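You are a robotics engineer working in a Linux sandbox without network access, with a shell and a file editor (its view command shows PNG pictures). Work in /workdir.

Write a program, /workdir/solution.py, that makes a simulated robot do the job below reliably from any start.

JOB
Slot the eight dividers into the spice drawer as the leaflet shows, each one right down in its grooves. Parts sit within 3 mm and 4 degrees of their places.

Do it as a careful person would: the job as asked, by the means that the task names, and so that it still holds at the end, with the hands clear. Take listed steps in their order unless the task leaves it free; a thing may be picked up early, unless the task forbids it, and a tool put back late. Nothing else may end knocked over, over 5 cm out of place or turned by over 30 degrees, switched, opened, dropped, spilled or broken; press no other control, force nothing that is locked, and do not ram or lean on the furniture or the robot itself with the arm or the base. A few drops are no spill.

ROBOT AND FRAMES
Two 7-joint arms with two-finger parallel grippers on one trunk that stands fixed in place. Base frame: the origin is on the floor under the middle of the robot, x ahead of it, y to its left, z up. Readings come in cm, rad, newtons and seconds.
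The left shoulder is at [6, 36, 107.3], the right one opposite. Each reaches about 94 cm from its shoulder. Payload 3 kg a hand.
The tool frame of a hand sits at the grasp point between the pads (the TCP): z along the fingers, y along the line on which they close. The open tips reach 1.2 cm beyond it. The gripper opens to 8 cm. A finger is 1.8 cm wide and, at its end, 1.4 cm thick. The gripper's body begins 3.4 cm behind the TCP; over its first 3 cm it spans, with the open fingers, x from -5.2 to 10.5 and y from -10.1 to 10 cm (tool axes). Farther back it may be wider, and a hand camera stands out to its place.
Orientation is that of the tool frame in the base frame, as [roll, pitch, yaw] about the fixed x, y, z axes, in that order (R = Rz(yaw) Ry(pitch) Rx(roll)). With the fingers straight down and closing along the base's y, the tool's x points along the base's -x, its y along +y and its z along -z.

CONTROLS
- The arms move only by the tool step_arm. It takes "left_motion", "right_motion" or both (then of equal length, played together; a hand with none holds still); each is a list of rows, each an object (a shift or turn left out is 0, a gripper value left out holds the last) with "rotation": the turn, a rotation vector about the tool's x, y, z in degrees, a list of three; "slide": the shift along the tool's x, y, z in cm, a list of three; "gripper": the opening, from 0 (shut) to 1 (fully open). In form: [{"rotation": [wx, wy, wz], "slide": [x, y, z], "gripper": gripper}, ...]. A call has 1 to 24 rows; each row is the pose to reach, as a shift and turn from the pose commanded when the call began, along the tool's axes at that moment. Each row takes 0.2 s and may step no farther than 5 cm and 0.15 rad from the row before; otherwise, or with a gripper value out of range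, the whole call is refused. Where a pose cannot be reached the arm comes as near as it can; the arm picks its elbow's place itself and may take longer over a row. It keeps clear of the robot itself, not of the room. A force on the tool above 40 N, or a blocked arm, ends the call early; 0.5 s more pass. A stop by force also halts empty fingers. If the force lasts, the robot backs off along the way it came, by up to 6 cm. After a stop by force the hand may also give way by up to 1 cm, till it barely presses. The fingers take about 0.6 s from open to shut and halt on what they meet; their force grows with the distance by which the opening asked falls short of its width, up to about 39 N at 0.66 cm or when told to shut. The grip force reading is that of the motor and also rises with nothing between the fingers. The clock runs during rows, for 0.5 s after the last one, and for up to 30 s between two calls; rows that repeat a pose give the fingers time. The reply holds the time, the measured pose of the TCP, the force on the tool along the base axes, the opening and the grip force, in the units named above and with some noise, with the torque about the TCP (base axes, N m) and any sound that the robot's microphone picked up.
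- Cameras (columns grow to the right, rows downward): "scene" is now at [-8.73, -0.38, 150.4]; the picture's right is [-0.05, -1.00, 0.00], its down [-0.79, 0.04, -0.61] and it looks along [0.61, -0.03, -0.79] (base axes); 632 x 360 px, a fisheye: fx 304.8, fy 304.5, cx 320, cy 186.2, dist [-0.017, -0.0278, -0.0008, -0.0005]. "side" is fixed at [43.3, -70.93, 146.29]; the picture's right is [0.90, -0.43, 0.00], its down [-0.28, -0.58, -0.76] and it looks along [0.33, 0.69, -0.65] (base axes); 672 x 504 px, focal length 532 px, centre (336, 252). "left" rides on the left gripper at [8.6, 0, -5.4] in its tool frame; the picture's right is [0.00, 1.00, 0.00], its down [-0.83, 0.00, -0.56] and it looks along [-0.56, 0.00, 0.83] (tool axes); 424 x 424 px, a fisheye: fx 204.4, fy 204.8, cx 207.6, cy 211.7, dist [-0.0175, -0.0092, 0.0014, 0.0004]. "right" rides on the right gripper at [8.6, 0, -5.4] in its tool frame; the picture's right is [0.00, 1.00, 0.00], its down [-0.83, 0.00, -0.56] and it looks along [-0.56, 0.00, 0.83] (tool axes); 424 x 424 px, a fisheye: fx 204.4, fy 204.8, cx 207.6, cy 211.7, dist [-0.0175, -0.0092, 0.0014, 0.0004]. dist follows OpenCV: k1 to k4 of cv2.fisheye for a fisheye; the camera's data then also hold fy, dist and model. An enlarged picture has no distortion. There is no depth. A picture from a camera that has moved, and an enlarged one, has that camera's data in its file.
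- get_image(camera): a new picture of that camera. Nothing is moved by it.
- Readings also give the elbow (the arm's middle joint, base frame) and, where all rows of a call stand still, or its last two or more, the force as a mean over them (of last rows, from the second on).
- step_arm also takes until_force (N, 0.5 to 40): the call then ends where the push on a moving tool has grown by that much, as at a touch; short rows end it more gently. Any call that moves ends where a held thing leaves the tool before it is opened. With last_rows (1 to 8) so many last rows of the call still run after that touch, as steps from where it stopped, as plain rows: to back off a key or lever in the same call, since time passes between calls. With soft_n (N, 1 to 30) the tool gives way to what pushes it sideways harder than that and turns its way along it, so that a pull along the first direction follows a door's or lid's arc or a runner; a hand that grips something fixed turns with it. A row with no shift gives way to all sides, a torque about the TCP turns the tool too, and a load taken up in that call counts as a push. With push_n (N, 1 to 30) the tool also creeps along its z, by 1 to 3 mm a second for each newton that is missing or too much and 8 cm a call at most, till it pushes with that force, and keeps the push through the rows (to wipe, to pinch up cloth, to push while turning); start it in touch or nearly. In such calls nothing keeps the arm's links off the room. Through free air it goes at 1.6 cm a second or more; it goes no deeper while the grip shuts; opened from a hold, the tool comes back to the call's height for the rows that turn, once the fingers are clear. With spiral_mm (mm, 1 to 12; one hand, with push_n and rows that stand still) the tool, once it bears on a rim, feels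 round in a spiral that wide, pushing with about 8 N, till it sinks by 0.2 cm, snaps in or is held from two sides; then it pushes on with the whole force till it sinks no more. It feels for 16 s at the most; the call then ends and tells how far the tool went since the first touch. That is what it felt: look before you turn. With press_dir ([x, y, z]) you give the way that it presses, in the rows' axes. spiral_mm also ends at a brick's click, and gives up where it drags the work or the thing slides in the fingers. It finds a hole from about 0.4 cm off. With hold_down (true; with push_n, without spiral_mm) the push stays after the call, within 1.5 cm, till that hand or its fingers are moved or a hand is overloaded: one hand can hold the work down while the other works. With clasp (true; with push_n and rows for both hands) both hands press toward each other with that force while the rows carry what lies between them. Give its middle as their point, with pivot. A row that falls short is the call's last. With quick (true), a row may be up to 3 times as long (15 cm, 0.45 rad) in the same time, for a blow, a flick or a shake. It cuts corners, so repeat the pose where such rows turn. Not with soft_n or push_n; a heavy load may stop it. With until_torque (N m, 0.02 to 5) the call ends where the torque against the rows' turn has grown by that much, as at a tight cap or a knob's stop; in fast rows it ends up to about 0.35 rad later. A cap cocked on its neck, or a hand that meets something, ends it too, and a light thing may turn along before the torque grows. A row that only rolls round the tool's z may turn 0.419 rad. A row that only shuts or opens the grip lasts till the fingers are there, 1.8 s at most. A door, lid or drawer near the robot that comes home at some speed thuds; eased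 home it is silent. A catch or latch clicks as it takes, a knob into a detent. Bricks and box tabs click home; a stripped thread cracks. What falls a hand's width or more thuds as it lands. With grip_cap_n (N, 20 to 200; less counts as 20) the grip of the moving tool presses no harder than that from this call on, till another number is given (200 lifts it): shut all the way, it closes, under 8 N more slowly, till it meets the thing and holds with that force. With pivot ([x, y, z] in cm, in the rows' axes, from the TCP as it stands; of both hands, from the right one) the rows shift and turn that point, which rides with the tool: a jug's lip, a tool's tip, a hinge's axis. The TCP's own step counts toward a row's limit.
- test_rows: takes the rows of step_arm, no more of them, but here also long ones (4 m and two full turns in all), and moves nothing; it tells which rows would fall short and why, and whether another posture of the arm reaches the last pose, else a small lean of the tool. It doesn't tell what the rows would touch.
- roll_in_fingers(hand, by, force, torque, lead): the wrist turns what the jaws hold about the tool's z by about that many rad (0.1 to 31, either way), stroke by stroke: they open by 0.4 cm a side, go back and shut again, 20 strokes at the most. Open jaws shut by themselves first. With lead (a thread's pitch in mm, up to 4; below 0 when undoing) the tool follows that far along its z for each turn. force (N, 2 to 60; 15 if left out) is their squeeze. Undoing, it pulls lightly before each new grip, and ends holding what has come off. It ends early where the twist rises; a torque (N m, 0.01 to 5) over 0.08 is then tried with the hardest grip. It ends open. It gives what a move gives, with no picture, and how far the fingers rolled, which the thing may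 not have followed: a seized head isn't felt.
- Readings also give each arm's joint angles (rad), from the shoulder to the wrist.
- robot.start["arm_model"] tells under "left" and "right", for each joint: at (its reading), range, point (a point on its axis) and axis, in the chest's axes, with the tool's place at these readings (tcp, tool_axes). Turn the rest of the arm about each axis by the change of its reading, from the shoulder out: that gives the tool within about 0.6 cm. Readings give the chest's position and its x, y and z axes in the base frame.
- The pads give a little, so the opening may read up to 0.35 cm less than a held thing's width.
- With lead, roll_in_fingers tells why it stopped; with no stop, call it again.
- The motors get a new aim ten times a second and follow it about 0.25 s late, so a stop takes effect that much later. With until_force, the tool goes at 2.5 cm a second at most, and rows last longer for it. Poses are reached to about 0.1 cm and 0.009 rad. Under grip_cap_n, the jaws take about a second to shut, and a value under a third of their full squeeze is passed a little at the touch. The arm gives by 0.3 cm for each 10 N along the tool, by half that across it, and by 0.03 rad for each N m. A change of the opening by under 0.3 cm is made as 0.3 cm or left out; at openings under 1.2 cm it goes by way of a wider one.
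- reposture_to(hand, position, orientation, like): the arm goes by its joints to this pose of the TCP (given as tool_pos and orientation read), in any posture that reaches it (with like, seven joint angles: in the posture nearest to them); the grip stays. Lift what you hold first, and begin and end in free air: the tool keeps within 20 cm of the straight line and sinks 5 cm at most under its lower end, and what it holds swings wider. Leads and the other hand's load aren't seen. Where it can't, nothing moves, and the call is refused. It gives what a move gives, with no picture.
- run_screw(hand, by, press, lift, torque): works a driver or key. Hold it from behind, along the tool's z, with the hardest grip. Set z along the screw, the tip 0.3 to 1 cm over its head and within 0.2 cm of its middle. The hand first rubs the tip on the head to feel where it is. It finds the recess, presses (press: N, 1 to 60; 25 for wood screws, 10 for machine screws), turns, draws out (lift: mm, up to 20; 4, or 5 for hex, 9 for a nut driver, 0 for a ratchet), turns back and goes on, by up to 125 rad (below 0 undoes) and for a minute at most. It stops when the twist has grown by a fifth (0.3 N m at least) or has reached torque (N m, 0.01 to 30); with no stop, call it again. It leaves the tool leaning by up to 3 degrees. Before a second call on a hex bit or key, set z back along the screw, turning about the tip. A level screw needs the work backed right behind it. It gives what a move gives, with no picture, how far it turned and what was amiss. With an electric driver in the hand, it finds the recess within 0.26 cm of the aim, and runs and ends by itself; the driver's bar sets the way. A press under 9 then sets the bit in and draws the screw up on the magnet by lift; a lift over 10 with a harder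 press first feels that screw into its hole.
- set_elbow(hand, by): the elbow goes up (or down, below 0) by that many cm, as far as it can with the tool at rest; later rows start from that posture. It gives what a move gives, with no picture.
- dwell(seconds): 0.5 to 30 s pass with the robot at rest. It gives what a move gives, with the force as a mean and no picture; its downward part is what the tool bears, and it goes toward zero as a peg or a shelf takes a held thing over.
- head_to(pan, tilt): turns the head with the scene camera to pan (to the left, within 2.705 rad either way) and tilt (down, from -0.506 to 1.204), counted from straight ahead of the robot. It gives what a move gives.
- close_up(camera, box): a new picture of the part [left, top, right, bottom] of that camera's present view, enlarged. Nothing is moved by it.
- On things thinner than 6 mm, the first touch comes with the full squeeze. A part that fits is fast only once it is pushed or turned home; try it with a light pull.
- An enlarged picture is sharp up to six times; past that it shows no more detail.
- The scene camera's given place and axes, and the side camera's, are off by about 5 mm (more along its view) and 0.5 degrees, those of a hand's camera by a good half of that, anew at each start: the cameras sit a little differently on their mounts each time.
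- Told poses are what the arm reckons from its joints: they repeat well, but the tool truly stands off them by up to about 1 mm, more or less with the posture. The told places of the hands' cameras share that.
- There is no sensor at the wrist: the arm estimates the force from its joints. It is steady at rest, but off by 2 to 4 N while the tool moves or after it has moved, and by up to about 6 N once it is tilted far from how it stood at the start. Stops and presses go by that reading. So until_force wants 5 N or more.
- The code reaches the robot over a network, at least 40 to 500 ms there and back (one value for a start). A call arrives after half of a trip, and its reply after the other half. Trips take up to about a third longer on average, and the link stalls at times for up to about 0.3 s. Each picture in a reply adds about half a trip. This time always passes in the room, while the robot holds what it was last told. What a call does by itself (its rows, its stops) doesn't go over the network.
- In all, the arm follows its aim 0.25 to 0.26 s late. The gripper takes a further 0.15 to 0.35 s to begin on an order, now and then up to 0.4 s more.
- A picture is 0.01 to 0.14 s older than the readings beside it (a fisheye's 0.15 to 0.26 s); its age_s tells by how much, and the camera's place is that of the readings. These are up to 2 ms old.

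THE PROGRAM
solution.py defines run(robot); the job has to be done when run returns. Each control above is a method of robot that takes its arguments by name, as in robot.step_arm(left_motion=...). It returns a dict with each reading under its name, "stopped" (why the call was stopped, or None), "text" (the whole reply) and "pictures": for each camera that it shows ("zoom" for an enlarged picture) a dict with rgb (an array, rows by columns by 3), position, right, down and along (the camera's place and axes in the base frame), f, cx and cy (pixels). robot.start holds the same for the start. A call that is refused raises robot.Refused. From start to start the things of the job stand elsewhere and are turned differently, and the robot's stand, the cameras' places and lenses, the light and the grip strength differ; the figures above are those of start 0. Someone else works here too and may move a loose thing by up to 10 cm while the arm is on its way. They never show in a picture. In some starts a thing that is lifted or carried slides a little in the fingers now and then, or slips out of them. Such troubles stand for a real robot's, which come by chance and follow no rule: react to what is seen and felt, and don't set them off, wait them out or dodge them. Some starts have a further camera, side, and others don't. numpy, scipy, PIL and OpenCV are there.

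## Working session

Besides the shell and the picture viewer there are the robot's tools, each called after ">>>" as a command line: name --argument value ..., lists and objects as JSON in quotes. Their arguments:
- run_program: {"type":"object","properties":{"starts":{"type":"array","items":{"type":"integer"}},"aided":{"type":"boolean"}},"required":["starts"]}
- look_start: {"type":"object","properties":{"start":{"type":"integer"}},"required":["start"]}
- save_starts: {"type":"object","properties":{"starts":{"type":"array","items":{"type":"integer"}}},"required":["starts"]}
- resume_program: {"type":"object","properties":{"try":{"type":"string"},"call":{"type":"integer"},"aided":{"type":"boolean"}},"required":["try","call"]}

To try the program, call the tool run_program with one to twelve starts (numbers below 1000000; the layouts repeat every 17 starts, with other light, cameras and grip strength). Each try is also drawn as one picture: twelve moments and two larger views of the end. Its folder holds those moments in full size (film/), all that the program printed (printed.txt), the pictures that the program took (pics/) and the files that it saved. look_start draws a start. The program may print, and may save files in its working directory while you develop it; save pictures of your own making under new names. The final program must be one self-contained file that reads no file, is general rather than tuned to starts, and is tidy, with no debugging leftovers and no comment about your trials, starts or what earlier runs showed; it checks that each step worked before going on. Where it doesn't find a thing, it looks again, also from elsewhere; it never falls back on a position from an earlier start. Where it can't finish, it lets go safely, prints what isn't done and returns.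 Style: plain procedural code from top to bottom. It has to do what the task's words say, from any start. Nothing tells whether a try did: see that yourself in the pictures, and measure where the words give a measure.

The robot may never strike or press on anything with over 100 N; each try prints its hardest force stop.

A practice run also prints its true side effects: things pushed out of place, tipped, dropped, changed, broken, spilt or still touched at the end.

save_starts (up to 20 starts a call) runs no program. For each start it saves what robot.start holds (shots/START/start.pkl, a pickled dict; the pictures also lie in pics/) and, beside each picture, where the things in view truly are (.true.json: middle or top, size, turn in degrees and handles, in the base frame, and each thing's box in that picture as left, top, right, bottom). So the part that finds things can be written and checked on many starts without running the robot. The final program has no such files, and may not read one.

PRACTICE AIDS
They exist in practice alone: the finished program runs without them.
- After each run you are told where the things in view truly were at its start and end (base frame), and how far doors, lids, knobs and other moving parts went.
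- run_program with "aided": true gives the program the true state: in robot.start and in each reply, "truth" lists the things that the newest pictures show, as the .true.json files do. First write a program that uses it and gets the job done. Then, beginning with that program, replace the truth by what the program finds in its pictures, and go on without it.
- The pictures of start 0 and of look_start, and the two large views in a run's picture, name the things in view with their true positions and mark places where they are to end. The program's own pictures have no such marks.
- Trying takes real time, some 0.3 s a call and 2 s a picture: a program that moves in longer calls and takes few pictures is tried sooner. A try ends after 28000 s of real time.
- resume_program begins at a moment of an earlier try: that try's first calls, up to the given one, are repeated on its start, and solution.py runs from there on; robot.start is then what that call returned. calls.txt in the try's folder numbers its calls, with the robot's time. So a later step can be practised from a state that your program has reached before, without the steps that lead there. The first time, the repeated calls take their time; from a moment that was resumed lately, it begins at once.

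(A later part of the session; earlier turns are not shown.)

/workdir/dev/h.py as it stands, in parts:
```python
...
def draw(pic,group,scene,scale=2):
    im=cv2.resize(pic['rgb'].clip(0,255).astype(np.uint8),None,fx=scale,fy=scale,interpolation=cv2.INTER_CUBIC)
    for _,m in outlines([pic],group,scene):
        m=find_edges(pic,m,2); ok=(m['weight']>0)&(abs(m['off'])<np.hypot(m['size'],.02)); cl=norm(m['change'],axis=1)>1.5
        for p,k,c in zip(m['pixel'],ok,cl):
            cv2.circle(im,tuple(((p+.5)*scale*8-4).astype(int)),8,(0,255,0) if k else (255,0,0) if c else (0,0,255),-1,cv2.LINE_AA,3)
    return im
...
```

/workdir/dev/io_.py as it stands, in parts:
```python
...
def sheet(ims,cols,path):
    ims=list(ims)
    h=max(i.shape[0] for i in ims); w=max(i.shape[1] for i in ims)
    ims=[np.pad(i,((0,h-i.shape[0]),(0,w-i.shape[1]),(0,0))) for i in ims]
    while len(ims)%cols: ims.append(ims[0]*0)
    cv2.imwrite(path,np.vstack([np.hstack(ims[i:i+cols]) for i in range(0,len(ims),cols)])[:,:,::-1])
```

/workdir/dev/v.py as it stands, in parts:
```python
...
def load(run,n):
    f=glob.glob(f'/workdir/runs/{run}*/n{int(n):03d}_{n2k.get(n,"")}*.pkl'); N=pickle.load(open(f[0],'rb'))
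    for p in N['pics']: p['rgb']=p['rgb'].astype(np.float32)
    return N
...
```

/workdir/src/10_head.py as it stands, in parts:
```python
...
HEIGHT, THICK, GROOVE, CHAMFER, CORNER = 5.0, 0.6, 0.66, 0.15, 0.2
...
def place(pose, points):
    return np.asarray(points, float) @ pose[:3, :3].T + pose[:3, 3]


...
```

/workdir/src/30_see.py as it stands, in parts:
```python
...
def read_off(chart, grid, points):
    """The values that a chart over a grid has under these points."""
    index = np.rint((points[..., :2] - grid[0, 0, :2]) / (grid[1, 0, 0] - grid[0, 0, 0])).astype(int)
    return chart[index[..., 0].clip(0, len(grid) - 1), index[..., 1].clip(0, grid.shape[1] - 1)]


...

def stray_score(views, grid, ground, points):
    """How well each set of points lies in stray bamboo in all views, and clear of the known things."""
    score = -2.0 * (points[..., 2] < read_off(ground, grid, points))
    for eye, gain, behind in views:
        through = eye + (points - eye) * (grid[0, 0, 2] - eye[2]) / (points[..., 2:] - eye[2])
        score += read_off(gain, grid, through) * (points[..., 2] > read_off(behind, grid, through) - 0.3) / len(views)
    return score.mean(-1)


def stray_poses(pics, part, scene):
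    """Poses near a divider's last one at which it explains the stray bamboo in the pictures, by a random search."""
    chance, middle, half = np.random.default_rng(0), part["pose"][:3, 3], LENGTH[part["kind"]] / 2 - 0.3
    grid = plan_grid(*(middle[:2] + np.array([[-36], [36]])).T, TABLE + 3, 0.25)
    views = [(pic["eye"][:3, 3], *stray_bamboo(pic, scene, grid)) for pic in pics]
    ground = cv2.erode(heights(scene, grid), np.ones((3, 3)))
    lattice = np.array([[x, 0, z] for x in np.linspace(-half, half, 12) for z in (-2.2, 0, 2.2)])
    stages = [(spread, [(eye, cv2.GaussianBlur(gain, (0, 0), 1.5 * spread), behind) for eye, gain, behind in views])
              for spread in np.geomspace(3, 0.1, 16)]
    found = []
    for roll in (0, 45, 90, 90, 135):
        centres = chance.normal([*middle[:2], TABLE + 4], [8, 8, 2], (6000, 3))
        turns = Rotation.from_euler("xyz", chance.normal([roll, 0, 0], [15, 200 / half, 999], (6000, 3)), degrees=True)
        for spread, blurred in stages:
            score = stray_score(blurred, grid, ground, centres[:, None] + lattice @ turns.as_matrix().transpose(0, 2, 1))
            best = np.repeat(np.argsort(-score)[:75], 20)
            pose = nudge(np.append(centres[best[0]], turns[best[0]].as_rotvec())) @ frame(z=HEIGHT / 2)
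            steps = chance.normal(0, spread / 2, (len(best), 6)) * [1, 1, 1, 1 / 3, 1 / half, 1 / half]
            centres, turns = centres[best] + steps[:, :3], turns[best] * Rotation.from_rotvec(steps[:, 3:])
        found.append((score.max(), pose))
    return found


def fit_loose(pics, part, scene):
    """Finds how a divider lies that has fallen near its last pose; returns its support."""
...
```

```bash
cd /workdir; for s in 0 1 3 4; do echo "== $s"; grep -E '^(=====|DROPPED|loose|pick_up|closer|meeting|TROUBLE|Stopped|All|Traceback|   stray)' runs/016_start$s/log.txt | cut -c1-190 | awk '!s[$0]++' | head -60; done
```

```text
== 0
===== ('long', 0.0, np.float64(-3.8), 0) 82.5
DROPPED at (66.62 27.89 87.86 | -44.72 0.29 0.09)
TROUBLE injected drop
   stray 0.8 0.87 (69.79 31.86 79.03 | 150.63 -0.01 -0.37)
   stray 0.8 0.87 (69.79 31.86 79.03 | -29.37 0.01 0.37)
loose long 0.87 (69.79 31.88 76.53 | -29.37 0.01 0.37) [([69.8, 31.9, 76.5], -30.0, 0)]
pick_up_way 14.5 left 25 0 (-8.40 0.00 -0.90 | 180.00 0.00 180.00) None
closer 0.88 [ 0.01  0.03 -0.   -0.55 -0.05 -0.23]
===== ('long', 0.0, np.float64(3.8), 0) 158.6
DROPPED at (70.04 28.10 87.83 | -29.08 0.00 -0.44)
   stray 0.86 0.26 (70.05 28.85 79.37 | 171.52 -0.23 -30.54)
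   stray 0.86 0.25 (69.38 28.96 79.37 | -8.42 0.32 30.27)
   stray 0.86 0.26 (70.05 28.85 79.37 | 171.52 -0.22 -30.53)
   stray 0.86 0.26 (70.05 28.85 79.37 | 171.52 -0.22 -30.36)
   stray 0.86 0.26 (70.05 28.84 79.38 | -8.52 0.19 30.51)
loose long 0.26 (70.23 30.11 77.22 | 171.52 -0.22 -30.53) [([70.2, 29.3, 74.8], -9.0, 103)]
TROUBLE the fallen long divider was not found
   stray 0.86 0.24 (69.43 29.08 79.49 | -7.76 1.44 27.54)
   stray 0.86 0.23 (69.48 29.08 79.46 | 172.23 -1.44 -27.31)
   stray 0.86 0.22 (69.75 29.02 79.49 | 172.29 -1.63 -27.44)
   stray 0.86 0.22 (69.73 29.02 79.50 | -7.72 1.62 27.49)
   stray 0.86 0.24 (69.71 29.03 79.48 | -7.72 1.61 27.42)
loose long 0.24 (69.81 30.18 77.27 | -7.72 1.61 27.42) [([70.2, 29.3, 74.8], -9.0, 103)]
   stray 0.87 0.26 (69.06 29.10 79.60 | -7.89 1.31 29.89)
   stray 0.87 0.28 (69.35 29.23 79.31 | 171.51 -0.31 -18.96)
   stray 0.87 0.29 (68.96 29.12 79.60 | 170.57 1.26 -18.68)
   stray 0.87 0.23 (69.50 29.07 79.54 | 172.24 -1.58 -28.46)
   stray 0.87 0.22 (69.25 28.64 79.20 | 171.86 1.91 -35.80)
loose long 0.29 (69.14 29.90 77.23 | 170.57 1.26 -18.68) [([70.2, 29.3, 74.8], -9.0, 103)]
   stray 0.86 0.3 (69.33 29.22 79.28 | -8.53 0.17 18.66)
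   stray 0.86 0.23 (69.13 29.09 79.55 | -7.77 1.32 28.91)
   stray 0.86 0.3 (69.33 29.22 79.27 | 171.47 -0.17 -18.53)
   stray 0.86 0.29 (69.32 29.22 79.28 | 171.46 -0.17 -18.58)
   stray 0.86 0.25 (69.15 29.10 79.54 | 172.39 -1.58 -27.89)
loose long 0.3 (69.45 30.02 76.91 | -8.53 0.17 18.66) [([70.2, 29.3, 74.8], -9.0, 103)]
   stray 0.86 0.25 (69.15 29.10 79.64 | -7.97 1.19 29.47)
   stray 0.86 0.27 (69.33 29.08 79.62 | 172.03 -1.18 -29.08)
   stray 0.86 0.25 (69.24 29.08 79.64 | 172.04 -1.20 -29.20)
   stray 0.86 0.25 (69.30 29.06 79.65 | -7.94 1.21 29.19)
   stray 0.86 0.26 (69.32 29.06 79.65 | 172.01 -1.14 -29.48)
loose long 0.27 (69.45 30.28 77.44 | 172.03 -1.18 -29.08) [([70.2, 29.3, 74.8], -9.0, 103)]
Stopped: the fallen long divider was not found. Not done: long divider, cross divider, cross divider, cross divider, cross divider, short divider, short divider.
== 1
===== ('long', 0.0, np.float64(-3.8), 0) 82.7
===== ('long', 0.0, np.float64(3.8), 0) 121.4
===== ('cross', np.float64(-11.2), 0.0, 90) 161.9
===== ('cross', np.float64(-5.6), 0.0, 90) 204.9
===== ('cross', np.float64(0.0), 0.0, 90) 243.6
===== ('cross', np.float64(11.2), 0.0, 90) 279.9
===== ('short', np.float64(5.6), 6.9, -90) 314.5
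DROPPED at (72.49 33.51 87.90 | 180.00 6.59 -0.32)
TROUBLE injected drop
   stray 0.85 0.8 (71.01 32.26 76.31 | -178.23 25.40 -89.54)
   stray 0.84 0.33 (70.35 32.77 77.66 | -179.35 27.00 -67.39)
   stray 0.99 0.81 (71.02 32.26 76.30 | -178.25 25.41 -89.74)
   stray 0.98 0.81 (71.02 32.26 76.30 | -178.25 25.41 -89.74)
   stray 0.85 0.81 (71.00 32.26 76.33 | -178.23 25.41 -89.15)
loose short 0.81 (70.94 34.76 76.29 | -178.25 25.41 -89.74) [([70.9, 34.7, 76.3], 2.0, 90)]
pick_up_way 1.5 left 0 17 (3.60 -1.02 -2.50 | -180.00 0.00 90.00) (-2.60 0.00 -0.90 | 180.00 0.00 180.00)
closer 0.88 [-0.01 -0.01  0.01 -0.08  0.6  -0.45]
meeting 0.7 [ 0.03  0.04  0.12 -2.2   1.08 -1.06]
===== ('short', np.float64(5.6), -6.9, 90) 440.3
DROPPED at (67.22 18.57 87.96 | -102.99 -0.52 0.32)
   stray 0.7 0.26 (70.32 20.71 82.98 | -146.92 -40.59 5.99)
   stray 0.71 0.24 (70.39 20.40 83.03 | -140.57 -38.86 -9.32)
   stray 0.7 0.25 (70.40 20.39 83.02 | -140.84 -39.03 -9.57)
   stray 0.7 0.32 (70.32 20.71 82.92 | -146.19 -40.00 7.30)
   stray 0.71 0.27 (70.39 20.43 83.03 | -140.34 -39.26 -3.99)
loose short 0.32 (69.17 19.56 81.02 | -146.19 -40.00 7.30) [([69.9, 18.5, 80.2], 58.0, 91)]
TROUBLE the fallen short divider was not found
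   stray 0.71 0.22 (70.27 21.02 78.93 | 89.74 -52.88 167.47)
   stray 0.7 0.2 (68.78 16.55 81.59 | -102.39 53.80 8.27)
   stray 0.69 0.29 (70.82 21.42 80.94 | 52.27 70.53 -6.50)
   stray 0.71 0.2 (68.98 16.82 81.32 | -94.89 54.52 9.47)
   stray 0.69 0.27 (70.78 21.23 81.12 | 42.09 68.93 -9.04)
loose short 0.29 (69.61 19.40 80.11 | 52.27 70.53 -6.50) [([69.9, 18.5, 80.2], 58.0, 91)]
   stray 0.71 0.21 (68.98 16.93 81.32 | -105.58 51.31 -0.06)
   stray 0.71 0.27 (70.88 21.18 80.98 | -126.99 -65.97 3.34)
   stray 0.71 0.23 (68.80 16.89 81.29 | -99.90 52.85 9.28)
   stray 0.7 0.22 (68.77 16.83 81.12 | -99.44 55.18 10.26)
   stray 0.71 0.37 (71.11 21.29 81.25 | -118.12 -60.80 -8.23)
loose short 0.37 (69.77 19.56 80.05 | -118.12 -60.80 -8.23) [([69.9, 18.5, 80.2], 58.0, 91)]
   stray 0.7 0.32 (71.00 21.52 80.88 | 54.13 70.54 -4.29)
   stray 0.7 0.38 (70.61 21.36 80.92 | 64.44 74.01 0.09)
   stray 0.7 0.38 (71.33 21.38 80.96 | -136.15 -68.87 10.63)
   stray 0.7 0.33 (71.01 21.51 80.89 | 53.90 70.50 -4.32)
   stray 0.7 0.4 (70.56 21.20 80.79 | -114.52 -76.81 -1.84)
loose short 0.4 (69.48 19.02 80.22 | -114.52 -76.81 -1.84) [([69.9, 18.5, 80.2], 58.0, 91)]
   stray 0.72 0.19 (69.15 16.60 81.21 | -100.37 51.66 1.46)
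   stray 0.71 0.28 (71.28 21.39 80.34 | 47.89 77.47 -7.33)
   stray 0.73 0.21 (69.14 16.59 81.19 | -99.94 51.76 1.89)
   stray 0.71 0.25 (69.18 16.58 81.20 | -101.21 52.13 -0.36)
   stray 0.7 0.38 (71.18 21.16 81.20 | 57.60 62.18 5.57)
loose short 0.38 (69.79 19.43 80.04 | 57.60 62.18 5.57) [([69.9, 18.5, 80.2], 58.0, 91)]
Stopped: the fallen short divider was not found. Not done: short divider.
== 3
===== ('long', 0.0, np.float64(-3.8), 0) 82.4
===== ('long', 0.0, np.float64(3.8), 0) 124.0
===== ('cross', np.float64(-11.2), 0.0, 90) 162.8
DROPPED at (64.00 -0.80 87.91 | -3.41 0.40 0.02)
TROUBLE injected drop
   stray 0.89 0.53 (68.71 -3.55 80.66 | 173.32 0.86 56.30)
   stray 0.89 0.56 (68.58 -3.53 80.66 | 173.33 0.86 57.00)
   stray 0.89 0.54 (68.59 -3.54 80.67 | -6.67 -0.93 -54.89)
   stray 0.89 0.46 (68.85 -3.62 80.61 | 173.32 0.85 42.78)
   stray 0.89 0.55 (68.56 -3.53 80.66 | 173.31 0.91 56.15)
loose cross 0.56 (68.36 -5.62 79.30 | 173.33 0.86 57.00) [([68.9, -5.8, 80.2], -7.0, 90)]
pick_up_way -100 None 0 0 None None
TROUBLE the fallen cross divider lies where the fingers cannot take it
   stray 0.87 0.15 (68.42 -6.41 76.19 | -13.92 -0.94 160.91)
   stray 0.88 0.17 (68.58 -6.39 75.99 | 164.48 2.25 -164.93)
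   stray 0.87 0.15 (68.60 -6.32 75.90 | -13.80 -1.25 164.11)
   stray 0.87 0.16 (68.57 -6.39 76.00 | 164.67 2.11 -165.49)
   stray 0.87 0.14 (68.74 -6.43 75.90 | 166.16 -0.17 -161.57)
loose cross 0.17 (68.66 -5.74 78.40 | 164.48 2.25 -164.93) [([68.9, -5.8, 80.2], -7.0, 90)]
TROUBLE the fallen cross divider was not found
   stray 0.86 0.22 (68.21 -5.84 83.24 | 163.03 13.69 3.35)
   stray 0.86 0.22 (68.23 -5.85 83.25 | -16.91 -13.64 -2.28)
   stray 0.86 0.23 (68.05 -5.88 83.31 | -16.46 -13.18 -3.04)
   stray 0.88 0.83 (69.05 -3.49 80.17 | -6.45 -0.53 -90.23)
   stray 0.86 0.83 (69.05 -3.49 80.16 | -6.45 -0.53 -90.38)
loose cross 0.83 (68.77 -5.97 80.18 | -6.45 -0.53 -90.23) [([68.9, -5.8, 80.2], -7.0, 90)]
pick_up_way 11.6 right 0 30 (-9.00 -0.40 -2.50 | -180.00 0.00 90.00) (5.70 -0.00 -0.90 | -0.00 0.00 180.00)
closer 0.85 [ 0.02 -0.01 -0.02  0.39 -0.08  0.23]
meeting 0.73 [ 0.14 -0.03 -0.12 -0.77  0.27 -0.33]
===== ('cross', np.float64(-5.6), 0.0, 90) 312.4
TROUBLE the divider slipped out of the fingers
   stray 0.71 0.86 (73.66 -29.10 79.95 | 170.79 -0.19 0.46)
   stray 0.71 0.86 (73.66 -29.10 79.96 | -9.21 0.18 -0.20)
   stray 0.71 0.86 (73.66 -29.10 79.95 | 170.79 -0.19 0.12)
   stray 0.72 0.7 (73.74 -29.07 80.08 | -9.65 1.34 -0.67)
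   stray 0.71 0.87 (73.66 -29.11 79.95 | -9.21 0.19 -0.50)
loose cross 0.87 (73.65 -29.13 77.45 | -9.21 0.19 -0.50) [([73.8, -29.0, 77.4], -9.0, 0)]
pick_up_way 15.0 right 40 0 (-5.70 0.00 -0.90 | 180.00 0.00 180.00) None
closer 0.87 [ 0.03 -0.01  0.    0.71  0.01 -0.02]
   stray 0.63 0.79 (73.03 -28.89 81.06 | -7.58 6.05 -6.77)
   stray 0.64 0.79 (73.02 -28.89 81.06 | -7.55 5.97 -6.71)
   stray 0.64 0.79 (73.02 -28.89 81.06 | 172.45 -5.98 6.71)
   stray 0.64 0.56 (72.74 -29.06 77.06 | -7.68 6.08 178.54)
   stray 0.64 0.79 (73.02 -28.89 81.06 | 172.44 -5.98 6.73)
loose cross 0.79 (72.73 -29.14 78.59 | 172.44 -5.98 6.73) [([72.8, -29.0, 78.5], -8.0, 9)]
pick_up_way 15.0 right 30 0 (5.70 -0.00 -0.90 | -0.00 0.00 180.00) None
closer 0.81 [-0.    0.01  0.   -0.15  0.03 -0.04]
DROPPED at (64.91 -14.74 89.14 | -4.62 4.13 -4.62)
   stray 0.94 0.91 (66.23 -16.63 74.20 | -176.57 -0.39 -117.78)
   stray 0.94 0.91 (66.23 -16.63 74.20 | 3.43 0.39 117.78)
   stray 0.94 0.91 (66.23 -16.63 74.19 | 3.43 0.39 117.79)
loose cross 0.91 (66.11 -14.42 75.36 | -176.57 -0.39 -117.78) [([66.2, -14.3, 75.3], 3.0, 117)]
   stray 0.93 0.35 (65.97 -14.65 72.99 | 4.81 4.36 158.87)
   stray 0.93 0.53 (66.10 -15.63 73.68 | 2.76 -0.20 135.71)
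   stray 0.93 0.53 (66.12 -15.52 73.61 | 2.89 0.26 137.84)
   stray 0.93 0.35 (66.22 -15.91 74.05 | -176.52 -0.67 -133.13)
   stray 0.93 0.4 (66.05 -15.02 73.02 | 3.13 0.31 144.59)
loose cross 0.53 (66.01 -13.89 75.47 | 2.76 -0.20 135.71) [([66.2, -14.3, 75.3], 3.0, 117)]
   stray 0.94 0.39 (66.12 -15.77 73.89 | -177.75 1.08 -133.96)
   stray 0.94 0.89 (66.23 -16.65 74.17 | -176.64 -0.41 -118.09)
== 4
===== ('long', 0.0, np.float64(-3.8), 0) 101.2
===== ('long', 0.0, np.float64(3.8), 0) 142.9
===== ('cross', np.float64(-11.2), 0.0, 90) 186.3
===== ('cross', np.float64(-5.6), 0.0, 90) 233.8
===== ('cross', np.float64(0.0), 0.0, 90) 272.9
DROPPED at (64.90 -19.27 87.91 | 15.22 0.06 -0.21)
TROUBLE injected drop
   stray 0.89 0.33 (71.34 -22.25 73.47 | -161.70 -3.04 -126.01)
   stray 0.89 0.32 (69.75 -18.49 76.48 | -162.35 0.36 54.72)
   stray 0.89 0.69 (69.43 -17.64 75.57 | -162.20 -0.41 71.96)
   stray 0.89 0.71 (69.43 -17.66 75.61 | 17.82 0.24 -71.22)
   stray 0.88 0.7 (69.44 -17.65 75.59 | 17.80 0.37 -71.58)
loose cross 0.71 (70.15 -19.91 74.80 | 17.82 0.24 -71.22) [([70.3, -19.8, 74.3], 18.0, 90)]
pick_up_way -100 None 0 0 None None
TROUBLE the fallen cross divider lies where the fingers cannot take it
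   stray 0.9 0.77 (69.41 -17.61 75.48 | -162.19 -0.51 73.15)
   stray 0.9 0.77 (69.42 -17.63 75.56 | -162.19 -0.31 71.85)
   stray 0.9 0.33 (70.37 -22.58 73.50 | -162.30 -2.23 -123.19)
   stray 0.94 0.98 (69.34 -17.41 74.29 | -162.26 -0.09 89.46)
   stray 0.9 0.32 (68.85 -18.20 76.17 | 19.36 -2.86 -55.16)
loose cross 0.98 (70.11 -19.79 74.26 | -162.26 -0.09 89.46) [([70.3, -19.8, 74.3], 18.0, 90)]
   stray 0.89 0.72 (69.43 -17.63 75.62 | -162.13 -0.41 70.86)
   stray 0.89 0.26 (70.40 -22.38 73.30 | 17.88 1.12 126.28)
   stray 0.9 0.73 (69.43 -17.60 75.50 | -162.12 -0.52 72.63)
   stray 0.89 0.72 (69.43 -17.60 75.49 | 17.89 0.53 -72.77)
   stray 0.89 0.73 (69.43 -17.60 75.50 | 17.88 0.51 -72.67)
loose cross 0.73 (70.16 -19.88 74.76 | -162.12 -0.52 72.63) [([70.3, -19.8, 74.3], 18.0, 90)]
   stray 0.89 0.31 (69.84 -18.56 76.96 | 18.54 3.22 -52.47)
   stray 0.9 0.35 (70.33 -22.57 73.03 | -166.02 1.24 -121.99)
   stray 0.98 0.98 (69.36 -17.43 74.28 | -162.22 -0.09 89.82)
   stray 0.89 0.73 (69.42 -17.62 75.55 | 17.89 0.58 -72.47)
   stray 0.9 0.31 (69.88 -18.01 76.72 | 21.03 0.54 -57.87)
loose cross 0.98 (70.12 -19.81 74.27 | -162.22 -0.09 89.82) [([70.3, -19.8, 74.3], 18.0, 90)]
   stray 0.9 0.72 (69.43 -17.62 75.60 | -162.07 -0.50 71.46)
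   stray 0.9 0.71 (69.43 -17.61 75.54 | -162.05 -0.64 72.44)
   stray 0.91 0.71 (69.42 -17.60 75.51 | 17.95 0.66 -72.91)
   stray 0.89 0.36 (68.77 -18.16 76.46 | 18.96 -4.11 -52.73)
   stray 0.9 0.8 (69.38 -17.51 75.05 | -162.03 -0.46 78.39)
loose cross 0.8 (70.13 -19.84 74.55 | -162.03 -0.46 78.39) [([70.3, -19.8, 74.3], 18.0, 90)]
Stopped: the fallen cross divider lies where the fingers cannot take it. Not done: cross divider, cross divider, short divider, short divider.
```

```bash
cd /workdir; ls runs/016_start*/*loose*; cat dev/io_.py; cat > dev/vl.py <<'E'
from h import *
import sys
ims=[]
for a in sys.argv[1:]:
    N=pickle.load(open(glob.glob(f'/workdir/runs/{a}*loose.pkl')[0],'rb'))
    ims+=[p['rgb'] for p in N['pics']]
sheet(ims,3,'/workdir/view/a.png')
E
cd dev; a=$(ls ../runs/016_start0/*loose* | sed -n 2p); python3 - <<'E'
import glob,pickle
f=sorted(glob.glob('/workdir/runs/016_start0/*loose*'))[1]
N=pickle.load(open(f,'rb')); print([t for t in N['pics'][1]['truth'] if 'long' in t['name']])
E
```

```text
runs/016_start0/n022_loose.pkl
runs/016_start0/n038_loose.pkl
runs/016_start0/n041_loose.pkl
runs/016_start0/n044_loose.pkl
runs/016_start0/n047_loose.pkl
runs/016_start0/n050_loose.pkl
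runs/016_start1/n095_loose.pkl
runs/016_start1/n115_loose.pkl
runs/016_start1/n118_loose.pkl
runs/016_start1/n121_loose.pkl
runs/016_start1/n124_loose.pkl
runs/016_start1/n127_loose.pkl
runs/016_start3/n046_loose.pkl
runs/016_start3/n049_loose.pkl
runs/016_start3/n052_loose.pkl
runs/016_start3/n070_loose.pkl
runs/016_start3/n074_loose.pkl
runs/016_start3/n078_loose.pkl
runs/016_start3/n081_loose.pkl
runs/016_start3/n084_loose.pkl
runs/016_start4/n072_loose.pkl
runs/016_start4/n075_loose.pkl
runs/016_start4/n078_loose.pkl
runs/016_start4/n081_loose.pkl
runs/016_start4/n084_loose.pkl
import json,glob,pickle,cv2,numpy as np
def load_pic(path):
    c=json.load(open(path[:-4]+'.json'))
    for k in ('position','right','down','along','dist'):
        if k in c: c[k]=np.array(c[k],float)
    c['rgb']=cv2.imread(path)[:,:,::-1].copy()
    return c
def truth(s):
    th={}
    for f in glob.glob(f'/workdir/shots/{s%17}/pics/*.true.json'):
        for t in json.load(open(f))['things']:
            th[(t['name'],tuple(t['centre']))]=t
    return list(th.values())
def sheet(ims,cols,path):
    ims=list(ims)
    h=max(i.shape[0] for i in ims); w=max(i.shape[1] for i in ims)
    ims=[np.pad(i,((0,h-i.shape[0]),(0,w-i.shape[1]),(0,0))) for i in ims]
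    while len(ims)%cols: ims.append(ims[0]*0)
    cv2.imwrite(path,np.vstack([np.hstack(ims[i:i+cols]) for i in range(0,len(ims),cols)])[:,:,::-1])
[{'name': 'long divider', 'centre': [63.8, 6.1, 77.3], 'size': [33.9, 0.6, 5.0], 'yaw': -92.0, 'tilt': 0, 'foot_top_z': [74.8, 79.8]}, {'name': 'long divider', 'centre': [70.2, 29.3, 74.8], 'size': [33.9, 0.6, 5.0], 'yaw': -9.0, 'tilt': 103, 'foot_top_z': [73.9, 75.6]}]
```

```bash
cd /workdir/dev; export OMP_NUM_THREADS=1; python3 vl.py 016_start0/n038_ 016_start1/n115_ 016_start3/n078_ 016_start4/n072_
```

```text
(no output)
```

View /workdir/view/a.png

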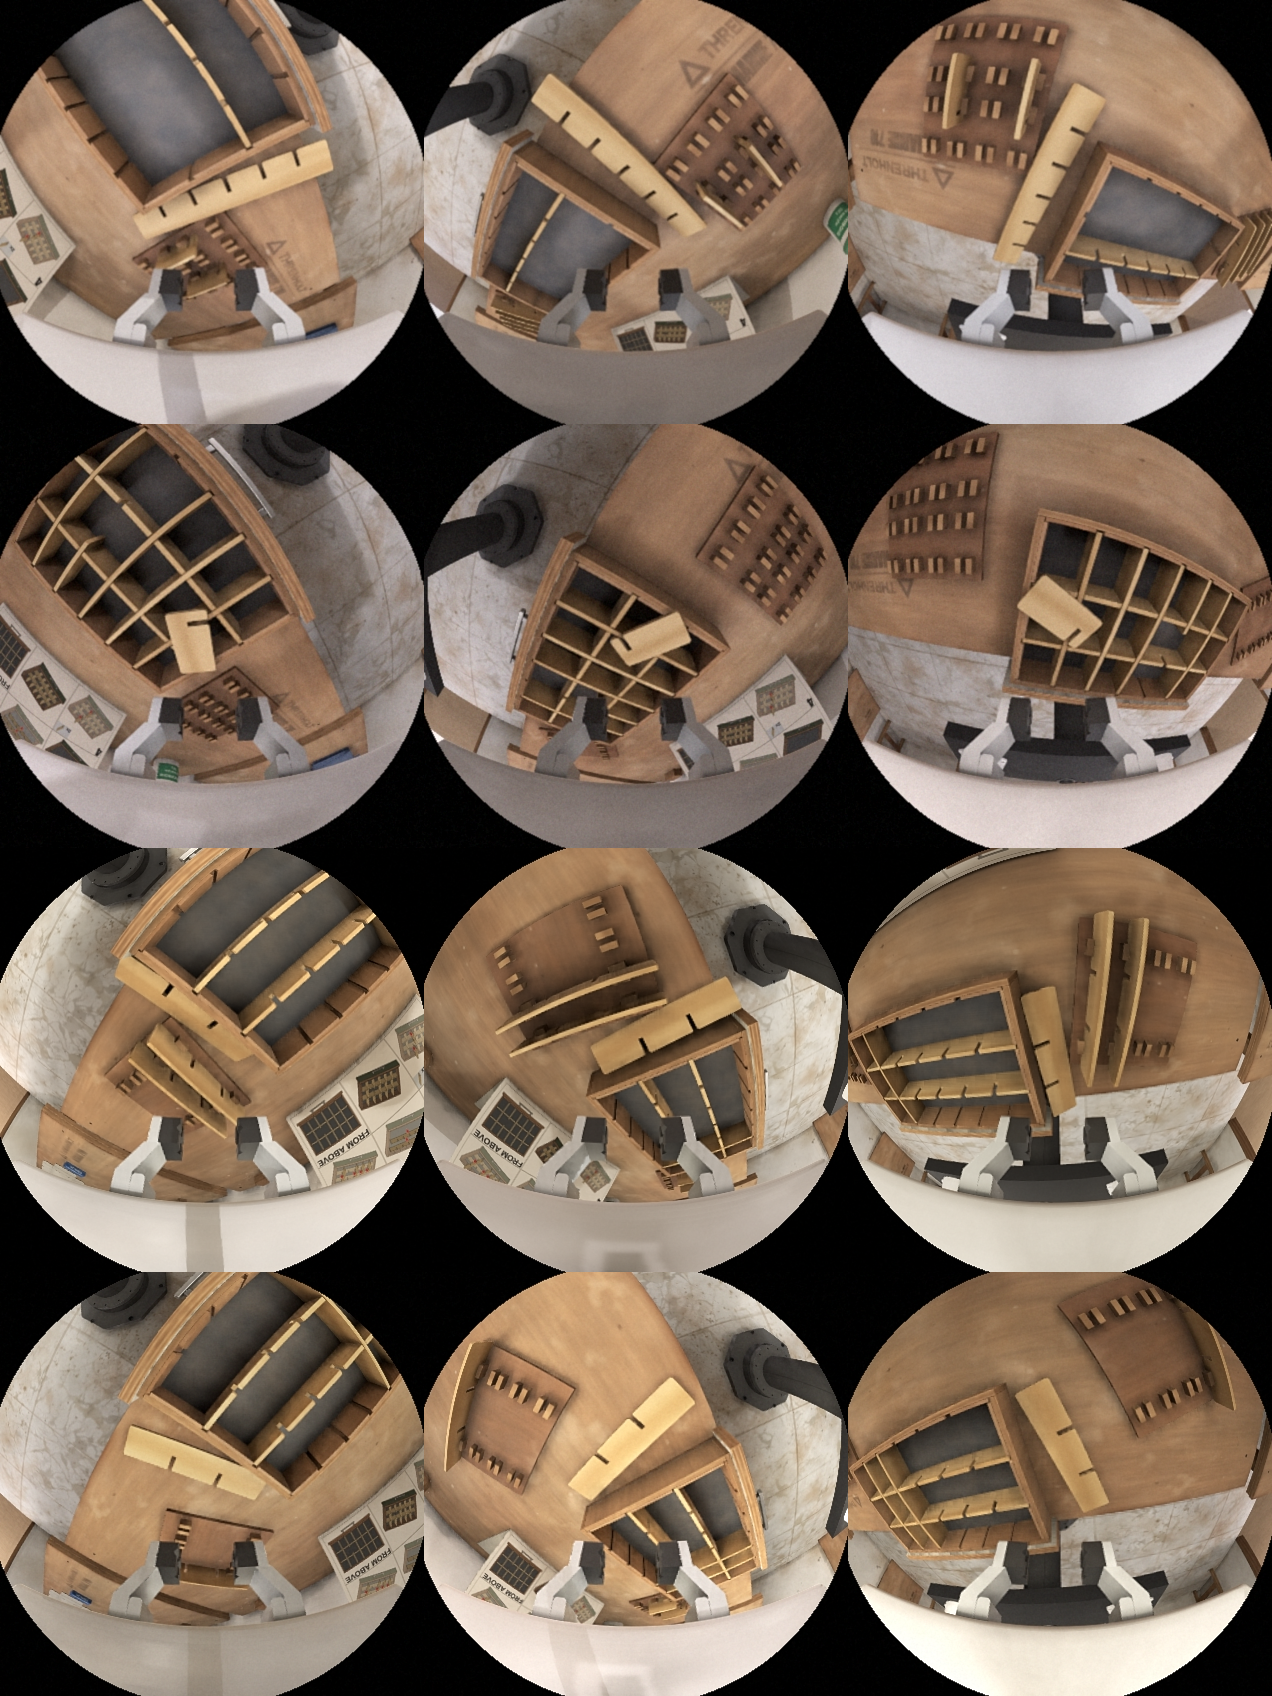

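```bash
cd /workdir; python3 - <<'E'
p='src/30_see.py'; s=open(p).read()
old=s[s.index("def stray_score("):s.index("def stray_poses(")]
new='''def stray_score(views, grid, ground, points):
    """How much stray bamboo each lattice of points covers in all views, staying clear of the known things."""
    score = -2.0 * (points[..., 2] < read_off(ground, grid, points)).mean(1)
    length = norm(points[0, -3] - points[0, 0])
    for eye, gain, behind in views:
        through = eye + (points - eye) * (grid[0, 0, 2] - eye[2]) / (points[..., 2:] - eye[2])
        width = abs(np.cross(through[:, -3] - through[:, 0], through[:, 2] - through[:, 0])[:, 2]) / length + THICK
        shown = points[..., 2] > read_off(behind, grid, through) - 0.3
        score += (read_off(gain, grid, through) * shown).mean(1) * width / HEIGHT / len(views)
    return score


'''
s=s.replace(old,new)
open(p,'w').write(s)
E
cat > dev/tl.py <<'E'
# offline test of fit_loose on saved notes
from h import *
import sys
pats=sys.argv[1:]; verbose='v' in pats; pats=[p for p in pats if p!='v']
fs=sorted(sum([glob.glob(f'/workdir/runs/{a}*loose.pkl' if '/' in a else f'/workdir/runs/{a}*/*loose.pkl') for a in pats],[]))
last=None; bad=0; n=0; ims=[]
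for f in fs:
    N=pickle.load(open(f,'rb'))
    for p in N['pics']: p['rgb']=p['rgb'].astype(np.float32)
    part=N['group'][0]; scene=N['scene']
    T=[t for p in N['pics'] for t in p['truth'] or [] if t['name'].startswith(part['kind'])]
    T=[t for t in T if all(norm(place(o['pose'],[0,0,-2.5])-t['centre'])>0.9 for o in scene if o['kind']==part['kind'])]
    if not T: continue
    t=T[0]
    if last is not None and norm(np.array(t['centre'])-last)<0.2: continue
    last=np.array(t['centre']); t0=time.time()
    share=fit_loose(N['pics'],part,scene)
    c=place(part['pose'],[0,0,-2.5]); tilt=np.degrees(np.arccos(part['pose'][2,2]))
    err=norm(c-t['centre']); ok=err<0.45 and abs(tilt-t['tilt'])<6; n+=1; bad+=not ok
    print('ok ' if ok else 'BAD',f.split('/')[-2],f[-14:-10],part['kind'],'%.2f err %.2f tilt %.0f/%d z %.1f t %.0f'%(share,err,tilt,t['tilt'],c[2],time.time()-t0))
    if not ok or verbose: ims+=[draw(p,[part],scene+[part],1) for p in N['pics']]
print(bad,'bad of',n)
if ims: sheet(ims[:12],3,'/workdir/view/a.png')
E
cd dev; export OMP_NUM_THREADS=1; python3 tl.py 016
```

```text
ok  016_start0 n022 long 0.87 err 0.04 tilt 0/0 z 76.5 t 2
ok  016_start0 n038 long 0.81 err 0.07 tilt 102/103 z 74.8 t 2
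ok  016_start1 n095 short 0.82 err 0.07 tilt 90/90 z 76.3 t 2
ok  016_start1 n115 short 0.80 err 0.17 tilt 91/91 z 80.2 t 2
ok  016_start3 n046 cross 0.80 err 0.22 tilt 91/90 z 80.2 t 2
ok  016_start3 n070 cross 0.87 err 0.20 tilt 1/0 z 77.5 t 2
ok  016_start3 n074 cross 0.79 err 0.18 tilt 9/9 z 78.6 t 2
ok  016_start3 n078 cross 0.91 err 0.17 tilt 118/117 z 75.4 t 2
ok  016_start4 n072 cross 0.98 err 0.19 tilt 90/90 z 74.3 t 2
0 bad of 9
```

```bash
cd /workdir; awk '/^pick_up_way 11.6/,/^seated/' runs/016_start3/log.txt | cut -c1-200; echo; awk '/^pick_up_way 1.5/,/^seated/' runs/016_start1/log.txt | cut -c1-200 | head -32
```

```text
pick_up_way 11.6 right 0 30 (-9.00 -0.40 -2.50 | -180.00 0.00 90.00) (5.70 -0.00 -0.90 | -0.00 0.00 180.00)
  move right (59.76 -4.92 89.00 | -6.45 -0.53 -0.23) err [  -4.42   -0.11   -2.3    -0.74   -0.7  -109.71] [2.1, 1.3, 0.2] [-0.12, 0.16, -0.13] 2.81 0.1 None 
  move right (59.76 -4.92 89.00 | -6.45 -0.53 -0.23) err [-0.02  0.   -0.01 -0.25  0.53 -0.1 ] [-0.4, 1.2, 0.6] [-0.2, -0.24, 0.01] 2.81 0.0 None 
  move right (59.76 -4.92 87.49 | -6.45 -0.53 -0.23) err [ 0.01 -0.06  0.02 -0.25 -0.07 -0.3 ] [1.2, 0.7, 1.0] [-0.17, 0.13, 0.0] 2.81 0.0 None 
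closer 0.85 [ 0.02 -0.01 -0.02  0.39 -0.08  0.23]
  move right (59.83 -4.98 83.32 | -6.41 -0.40 -0.01) err [ 0.01  0.04 -0.03  0.14 -0.2   0.48] [0.8, 0.1, 0.3] [0.07, 0.07, -0.04] 6.6 0.0 None 
  move right (59.85 -4.98 80.52 | -6.41 -0.40 -0.01) err [-0.04 -0.01 -0.    0.34 -0.   -0.22] [1.4, 1.8, 0.3] [-0.2, 0.13, 0.01] 6.6 0.1 None 
  grip right 4.92 30.8 [1.5, 2.1, -0.2] None
  move right (59.87 -5.01 87.90 | -6.39 -0.40 -0.21) err [-0.   -0.02  0.05 -0.    0.2  -0.  ] [1.9, 2.5, -2.1] [-0.25, 0.2, -0.14] 4.92 31.0 None 
  move right (59.71 -2.06 92.52 | -6.39 -0.29 -0.21) err [ 0.03  0.05 -0.04 -0.   -0.2  -0.2 ] [-0.1, 1.7, -0.4] [-0.2, -0.06, 0.0] 4.92 31.2 None 
  move right (59.71 -2.06 92.52 | -0.00 -0.00 45.00) err [-0.04 -0.07 -0.01 -0.52  0.17  0.4 ] [1.2, 0.5, 1.9] [-0.26, 0.15, 0.12] 4.92 30.9 None 
  move left (74.39 10.68 104.68 | 180.00 0.00 45.00) err [ -10.87  -10.8   -13.18   30.53   85.93 -125.7 ] [-0.4, -0.2, -1.0] [0.23, -0.33, 0.09] 4.0 0.0 None 
  move left (74.39 10.68 104.68 | 180.00 0.00 45.00) err [ 0.07  0.05 -0.15 -0.02  0.42  0.14] [0.7, 2.1, -0.6] [-0.3, 0.01, 0.03] 4.0 0.1 None 
  move left (74.39 3.61 97.61 | 180.00 0.00 45.00) err [-0.04  0.08  0.03 -0.22  0.   -0.  ] [0.2, 1.2, -1.2] [-0.2, -0.22, -0.02] 4.0 0.1 None 
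   tried [0.43 0.39]
meeting 0.73 [ 0.14 -0.03 -0.12 -0.77  0.27 -0.33]
  move left (74.61 1.09 95.18 | 179.67 -0.21 45.26) err [ 0.03  0.01 -0.02 -0.27  0.24 -0.02] [1.7, 2.2, -0.4] [-0.4, 0.0, -0.15] 2.21 0.1 None 
  move left (74.60 -0.90 93.21 | 179.67 -0.21 45.26) err [-0.02  0.05  0.02 -0.27  0.17 -0.09] [0.9, 1.9, -0.8] [-0.28, 0.11, 0.02] 2.21 0.1 None 
  move left (74.60 -0.90 93.21 | 179.67 -0.21 45.26) err [-0.01 -0.04 -0.09 -0.27  0.24 -0.02] [1.0, 1.6, -0.3] [-0.32, 0.1, 0.04] 2.21 0.0 None 
  grip left 0.6 31.0 [0.7, 0.7, 0.2] None
  grip right 6.12 0.0 [1.2, 1.9, 0.0] None
  move right (59.77 -5.67 96.03 | -0.03 0.11 45.07) err [ 0.01  0.03  0.04  0.   -0.    0.  ] [2.5, 1.1, 0.8] [-0.23, 0.21, -0.04] 6.12 0.0 None 
  move right (59.77 -12.70 103.09 | -0.03 0.11 45.07) err [-0.01 -0.02 -0.01  0.   -0.    0.  ] [1.2, 1.7, 0.9] [-0.29, 0.24, 0.02] 6.12 0.1 None 
  move right (52.00 -46.00 108.00 | 0.00 0.00 0.00) err [ 0.02 -0.03 -0.02  0.04 -0.2   0.16] [0.3, 0.7, 0.1] [-0.14, 0.25, -0.11] 6.12 0.0 None 
  move left (73.80 17.62 87.93 | -179.41 -0.32 0.09) err [ 0.04 -0.01  0.03 -0.41  0.27  0.04] [-0.7, 1.1, 1.0] [-0.23, -0.49, 0.04] 0.6 30.8 None 
locate drawer (68.17 6.29 74.09 | -89.28 0.10 -0.49) 0.78 [ 0.05 -0.06  0.09 -0.85  0.17  0.22]
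   tried [0.51 0.49 0.46]
held cross 0.85 [ 0.02 -0.09  0.54  0.02  1.13  0.31] in drawer (-11.23 0.02 15.18 | 90.03 0.02 -0.41)
  move left (73.80 17.61 84.92 | -179.46 -0.15 -0.09) err [-0.06  0.03 -0.01  0.21 -0.14 -0.05] [-1.2, 0.1, 1.4] [-0.1, -0.27, 0.07] 0.6 31.2 None 
  move left (73.79 17.61 84.22 | -179.46 -0.15 -0.09) err [-0.02  0.02 -0.05  0.21 -0.14 -0.05] [-1.6, -0.2, 1.4] [-0.04, -0.46, 0.1] 0.6 31.4 None 
locate drawer (68.22 6.30 74.06 | -89.29 0.01 -0.23) 0.79 [-0.01  0.05  0.06 -0.41  0.02 -0.02]
   tried [0.59 0.56 0.53]
held cross 0.9 [ 0.    0.05 -0.    0.02 -0.21 -0.16] in drawer (-11.19 -0.02 11.60 | 89.95 0.21 0.21)
  move left (73.79 17.60 82.09 | -179.38 -0.01 0.01) err [ 0.    0.02  0.05  0.37 -0.37  0.08] [0.1, 0.2, 1.8] [0.12, -0.3, 0.26] 0.6 30.8 None 
locate drawer (68.23 6.31 74.11 | -89.29 0.06 -0.34) 0.77 [-0.01  0.01  0.11 -0.6   0.1   0.01]
   tried [0.6  0.57 0.52]
held cross 0.84 [ 0.03  0.01 -0.06  0.01 -0.82 -0.04] in drawer (-11.18 0.01 9.26 | 89.92 -0.37 0.17)
  move left (73.75 17.60 78.25 | -179.35 -0.59 -0.03) err [ 0.09 -0.04 -0.32 -0.62 -0.16  0.03] [-2.1, -0.1, 6.5] [-0.07, -0.27, 0.17] 0.6 31.0 None 
down (-11.25 0.09 5.83 | 89.98 0.09 -0.35)
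  grip left 1.79 0.1 [-1.0, -0.7, 0.2] None
  move left (73.84 17.64 87.90 | -179.37 -0.57 0.32) err [-0.03  0.02  0.25  0.    0.1   0.1 ] [-0.4, -1.0, 0.8] [0.1, -0.27, 0.07] 1.79 0.0 None 
  move left (73.72 24.58 87.03 | -179.29 -0.65 -0.06) err [-0.04  0.01  0.07  0.46  0.24  0.25] [-0.4, -0.4, 0.0] [0.1, -0.35, 0.15] 2.81 0.2 None 
locate drawer (68.25 6.31 74.05 | -89.41 -0.07 -0.16) 0.73 [ 0.    0.01  0.05 -0.28 -0.12 -0.21]
part cross 0.89 [ 0.01  0.   -0.01 -0.   -0.02 -0.  ]
seated 0.01

pick_up_way 1.5 left 0 17 (3.60 -1.02 -2.50 | -180.00 0.00 90.00) (-2.60 0.00 -0.90 | 180.00 0.00 180.00)
  move left (64.25 34.59 89.00 | -178.25 25.41 0.26) err [-0.08 -0.02  0.04 -0.39  0.15  0.59] [3.1, 1.0, -0.1] [-0.21, 0.28, 0.13] 2.8 0.1 None 
  move left (64.25 34.59 81.99 | -178.25 25.41 0.26) err [ 0.07 -0.03  0.01  0.1  -0.04 -0.23] [2.5, 1.4, 0.2] [-0.26, 0.41, 0.06] 2.8 0.1 None 
closer 0.88 [-0.01 -0.01  0.01 -0.08  0.6  -0.45]
  move left (66.08 34.63 78.24 | -178.64 25.15 0.05) err [ 0.02 -0.05 -0.03  0.22  0.1  -0.2 ] [1.4, 0.5, -0.3] [-0.2, 0.4, 0.1] 6.59 0.1 None 
  move left (67.27 34.66 75.71 | -178.64 25.15 0.05) err [ 0.    0.09  0.04  0.22  0.1  -0.2 ] [2.6, 0.9, -0.1] [-0.18, 0.37, 0.04] 6.59 0.2 None 
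  move left (67.27 34.66 75.71 | -178.64 25.15 0.05) err [-0.11 -0.04 -0.02 -0.35  0.1   0.8 ] [2.9, 0.7, 0.1] [-0.2, 0.47, -0.05] 6.59 0.0 None 
  move left (67.27 34.66 75.71 | -178.64 25.15 0.05) err [ 0.01 -0.03  0.05  0.12  0.1  -0.2 ] [2.3, 0.6, -0.1] [-0.14, 0.41, -0.12] 6.59 0.0 None 
  grip left 4.9 26.1 [2.5, 0.9, -0.2] None
  move left (67.31 34.70 87.90 | -178.51 25.21 0.03) err [ 0.07 -0.02  0.01  0.   -0.2  -0.  ] [2.2, -0.5, -2.2] [0.1, 0.21, -0.18] 4.9 25.9 None 
  move left (65.33 2.46 92.92 | -178.51 25.10 0.03) err [ 0.07  0.08 -0.08  0.22  0.2  -0.  ] [1.9, 1.1, -0.3] [-0.24, 0.54, -0.04] 4.9 26.2 None 
  move left (65.33 2.46 92.92 | -179.96 0.04 45.00) err [ 0.05  0.04 -0.09 -0.72 -0.24 -0.57] [1.7, -0.6, -1.8] [-0.06, 0.13, 0.04] 4.9 26.1 None 
  move right (71.50 -10.68 104.68 | 180.00 0.00 -45.00) err [ -9.28  11.   -13.2  -30.8   85.25 125.94] [0.2, -0.5, -0.5] [-0.27, -0.08, 0.05] 3.98 0.1 None 
  move right (71.50 -10.68 104.68 | 180.00 0.00 -45.00) err [ 0.01 -0.04 -0.05  0.22  0.49 -0.21] [-1.0, 0.0, 1.3] [-0.25, -0.16, -0.23] 3.98 0.1 None 
  move right (71.50 -3.61 97.61 | 180.00 0.00 -45.00) err [-0.   -0.03  0.01  0.32 -0.14  0.42] [0.2, 0.0, 0.0] [-0.47, 0.02, -0.38] 3.98 0.1 None 
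   tried [0.45 0.42]
meeting 0.7 [ 0.03  0.04  0.12 -2.2   1.08 -1.06]
  move right (71.51 -1.48 95.42 | 179.21 -0.33 -45.96) err [-0.02  0.06 -0.04 -0.45 -0.09 -0.46] [-0.2, -1.6, 1.1] [-0.25, -0.29, -0.07] 2.18 0.0 None 
  move right (71.53 0.53 93.47 | 179.21 -0.33 -45.96) err [ 0.01 -0.02  0.02  0.05  0.06 -0.04] [0.4, -0.6, 0.3] [-0.47, -0.07, -0.27] 2.18 0.1 None 
  grip right 0.56 26.0 [0.4, -1.6, 0.4] None
  grip left 6.1 0.2 [2.0, -1.0, -1.5] None
  move left (65.38 6.04 96.51 | 180.00 -0.11 45.07) err [-0.04 -0.04 -0.03 -0.1   0.14 -0.14] [2.3, -1.6, -3.6] [-0.24, 0.02, -0.11] 6.1 0.2 None 
  move left (65.34 13.18 103.56 | -179.89 -0.11 45.13) err [ 0.08 -0.05  0.11 -0.   -0.   -0.  ] [1.9, -1.0, -2.7] [-0.14, 0.17, -0.21] 6.1 0.1 None 
  move left (52.00 46.00 108.00 | 0.00 0.00 0.00) err [ -6.42 -15.8    2.16 -29.75 -29.23 149.56] [2.8, 0.3, -1.9] [0.04, 0.46, -0.03] 6.1 0.0 None 
  move left (52.00 46.00 108.00 | 0.00 0.00 0.00) err [-0.01  0.01 -0.05 -0.56  0.2   0.04] [0.4, -0.8, -0.6] [-0.01, 0.04, -0.06] 6.1 0.1 None 
  move right (77.16 -0.53 87.89 | 176.39 0.02 -0.00) err [-0.03  0.03  0.01  0.36 -0.03 -0.19] [-1.7, 0.5, 0.2] [-0.2, -0.23, -0.09] 0.55 25.9 None 
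locate drawer (68.02 5.54 74.09 | -93.69 -0.06 -0.13) 0.92 [ 0.11  0.03  0.09 -0.23 -0.1  -0.15]
   tried [0.5  0.47 0.45]
held short 0.8 [ 0.04  0.12 -0.01  0.01 -0.34 -0.71] in drawer (5.65 6.80 14.70 | -90.21 -0.14 -0.26)
  move right (77.23 -0.51 85.38 | 176.71 0.13 0.05) err [-0.   -0.04  0.02 -0.56 -0.24  0.36] [-0.6, -0.5, 1.7] [-0.03, -0.14, 0.03] 0.55 26.0 None 
  move right (77.23 -0.51 84.68 | 176.71 0.13 0.05) err [ 0.03 -0.02 -0.03  0.25 -0.23  0.37] [0.8, -0.1, 0.1] [-0.15, -0.15, 0.11] 0.55 25.8 None 
locate drawer (68.00 5.57 74.08 | -93.74 -0.09 -0.30) 0.84 [-0.03 -0.02  0.08 -0.52 -0.16 -0.08]
```

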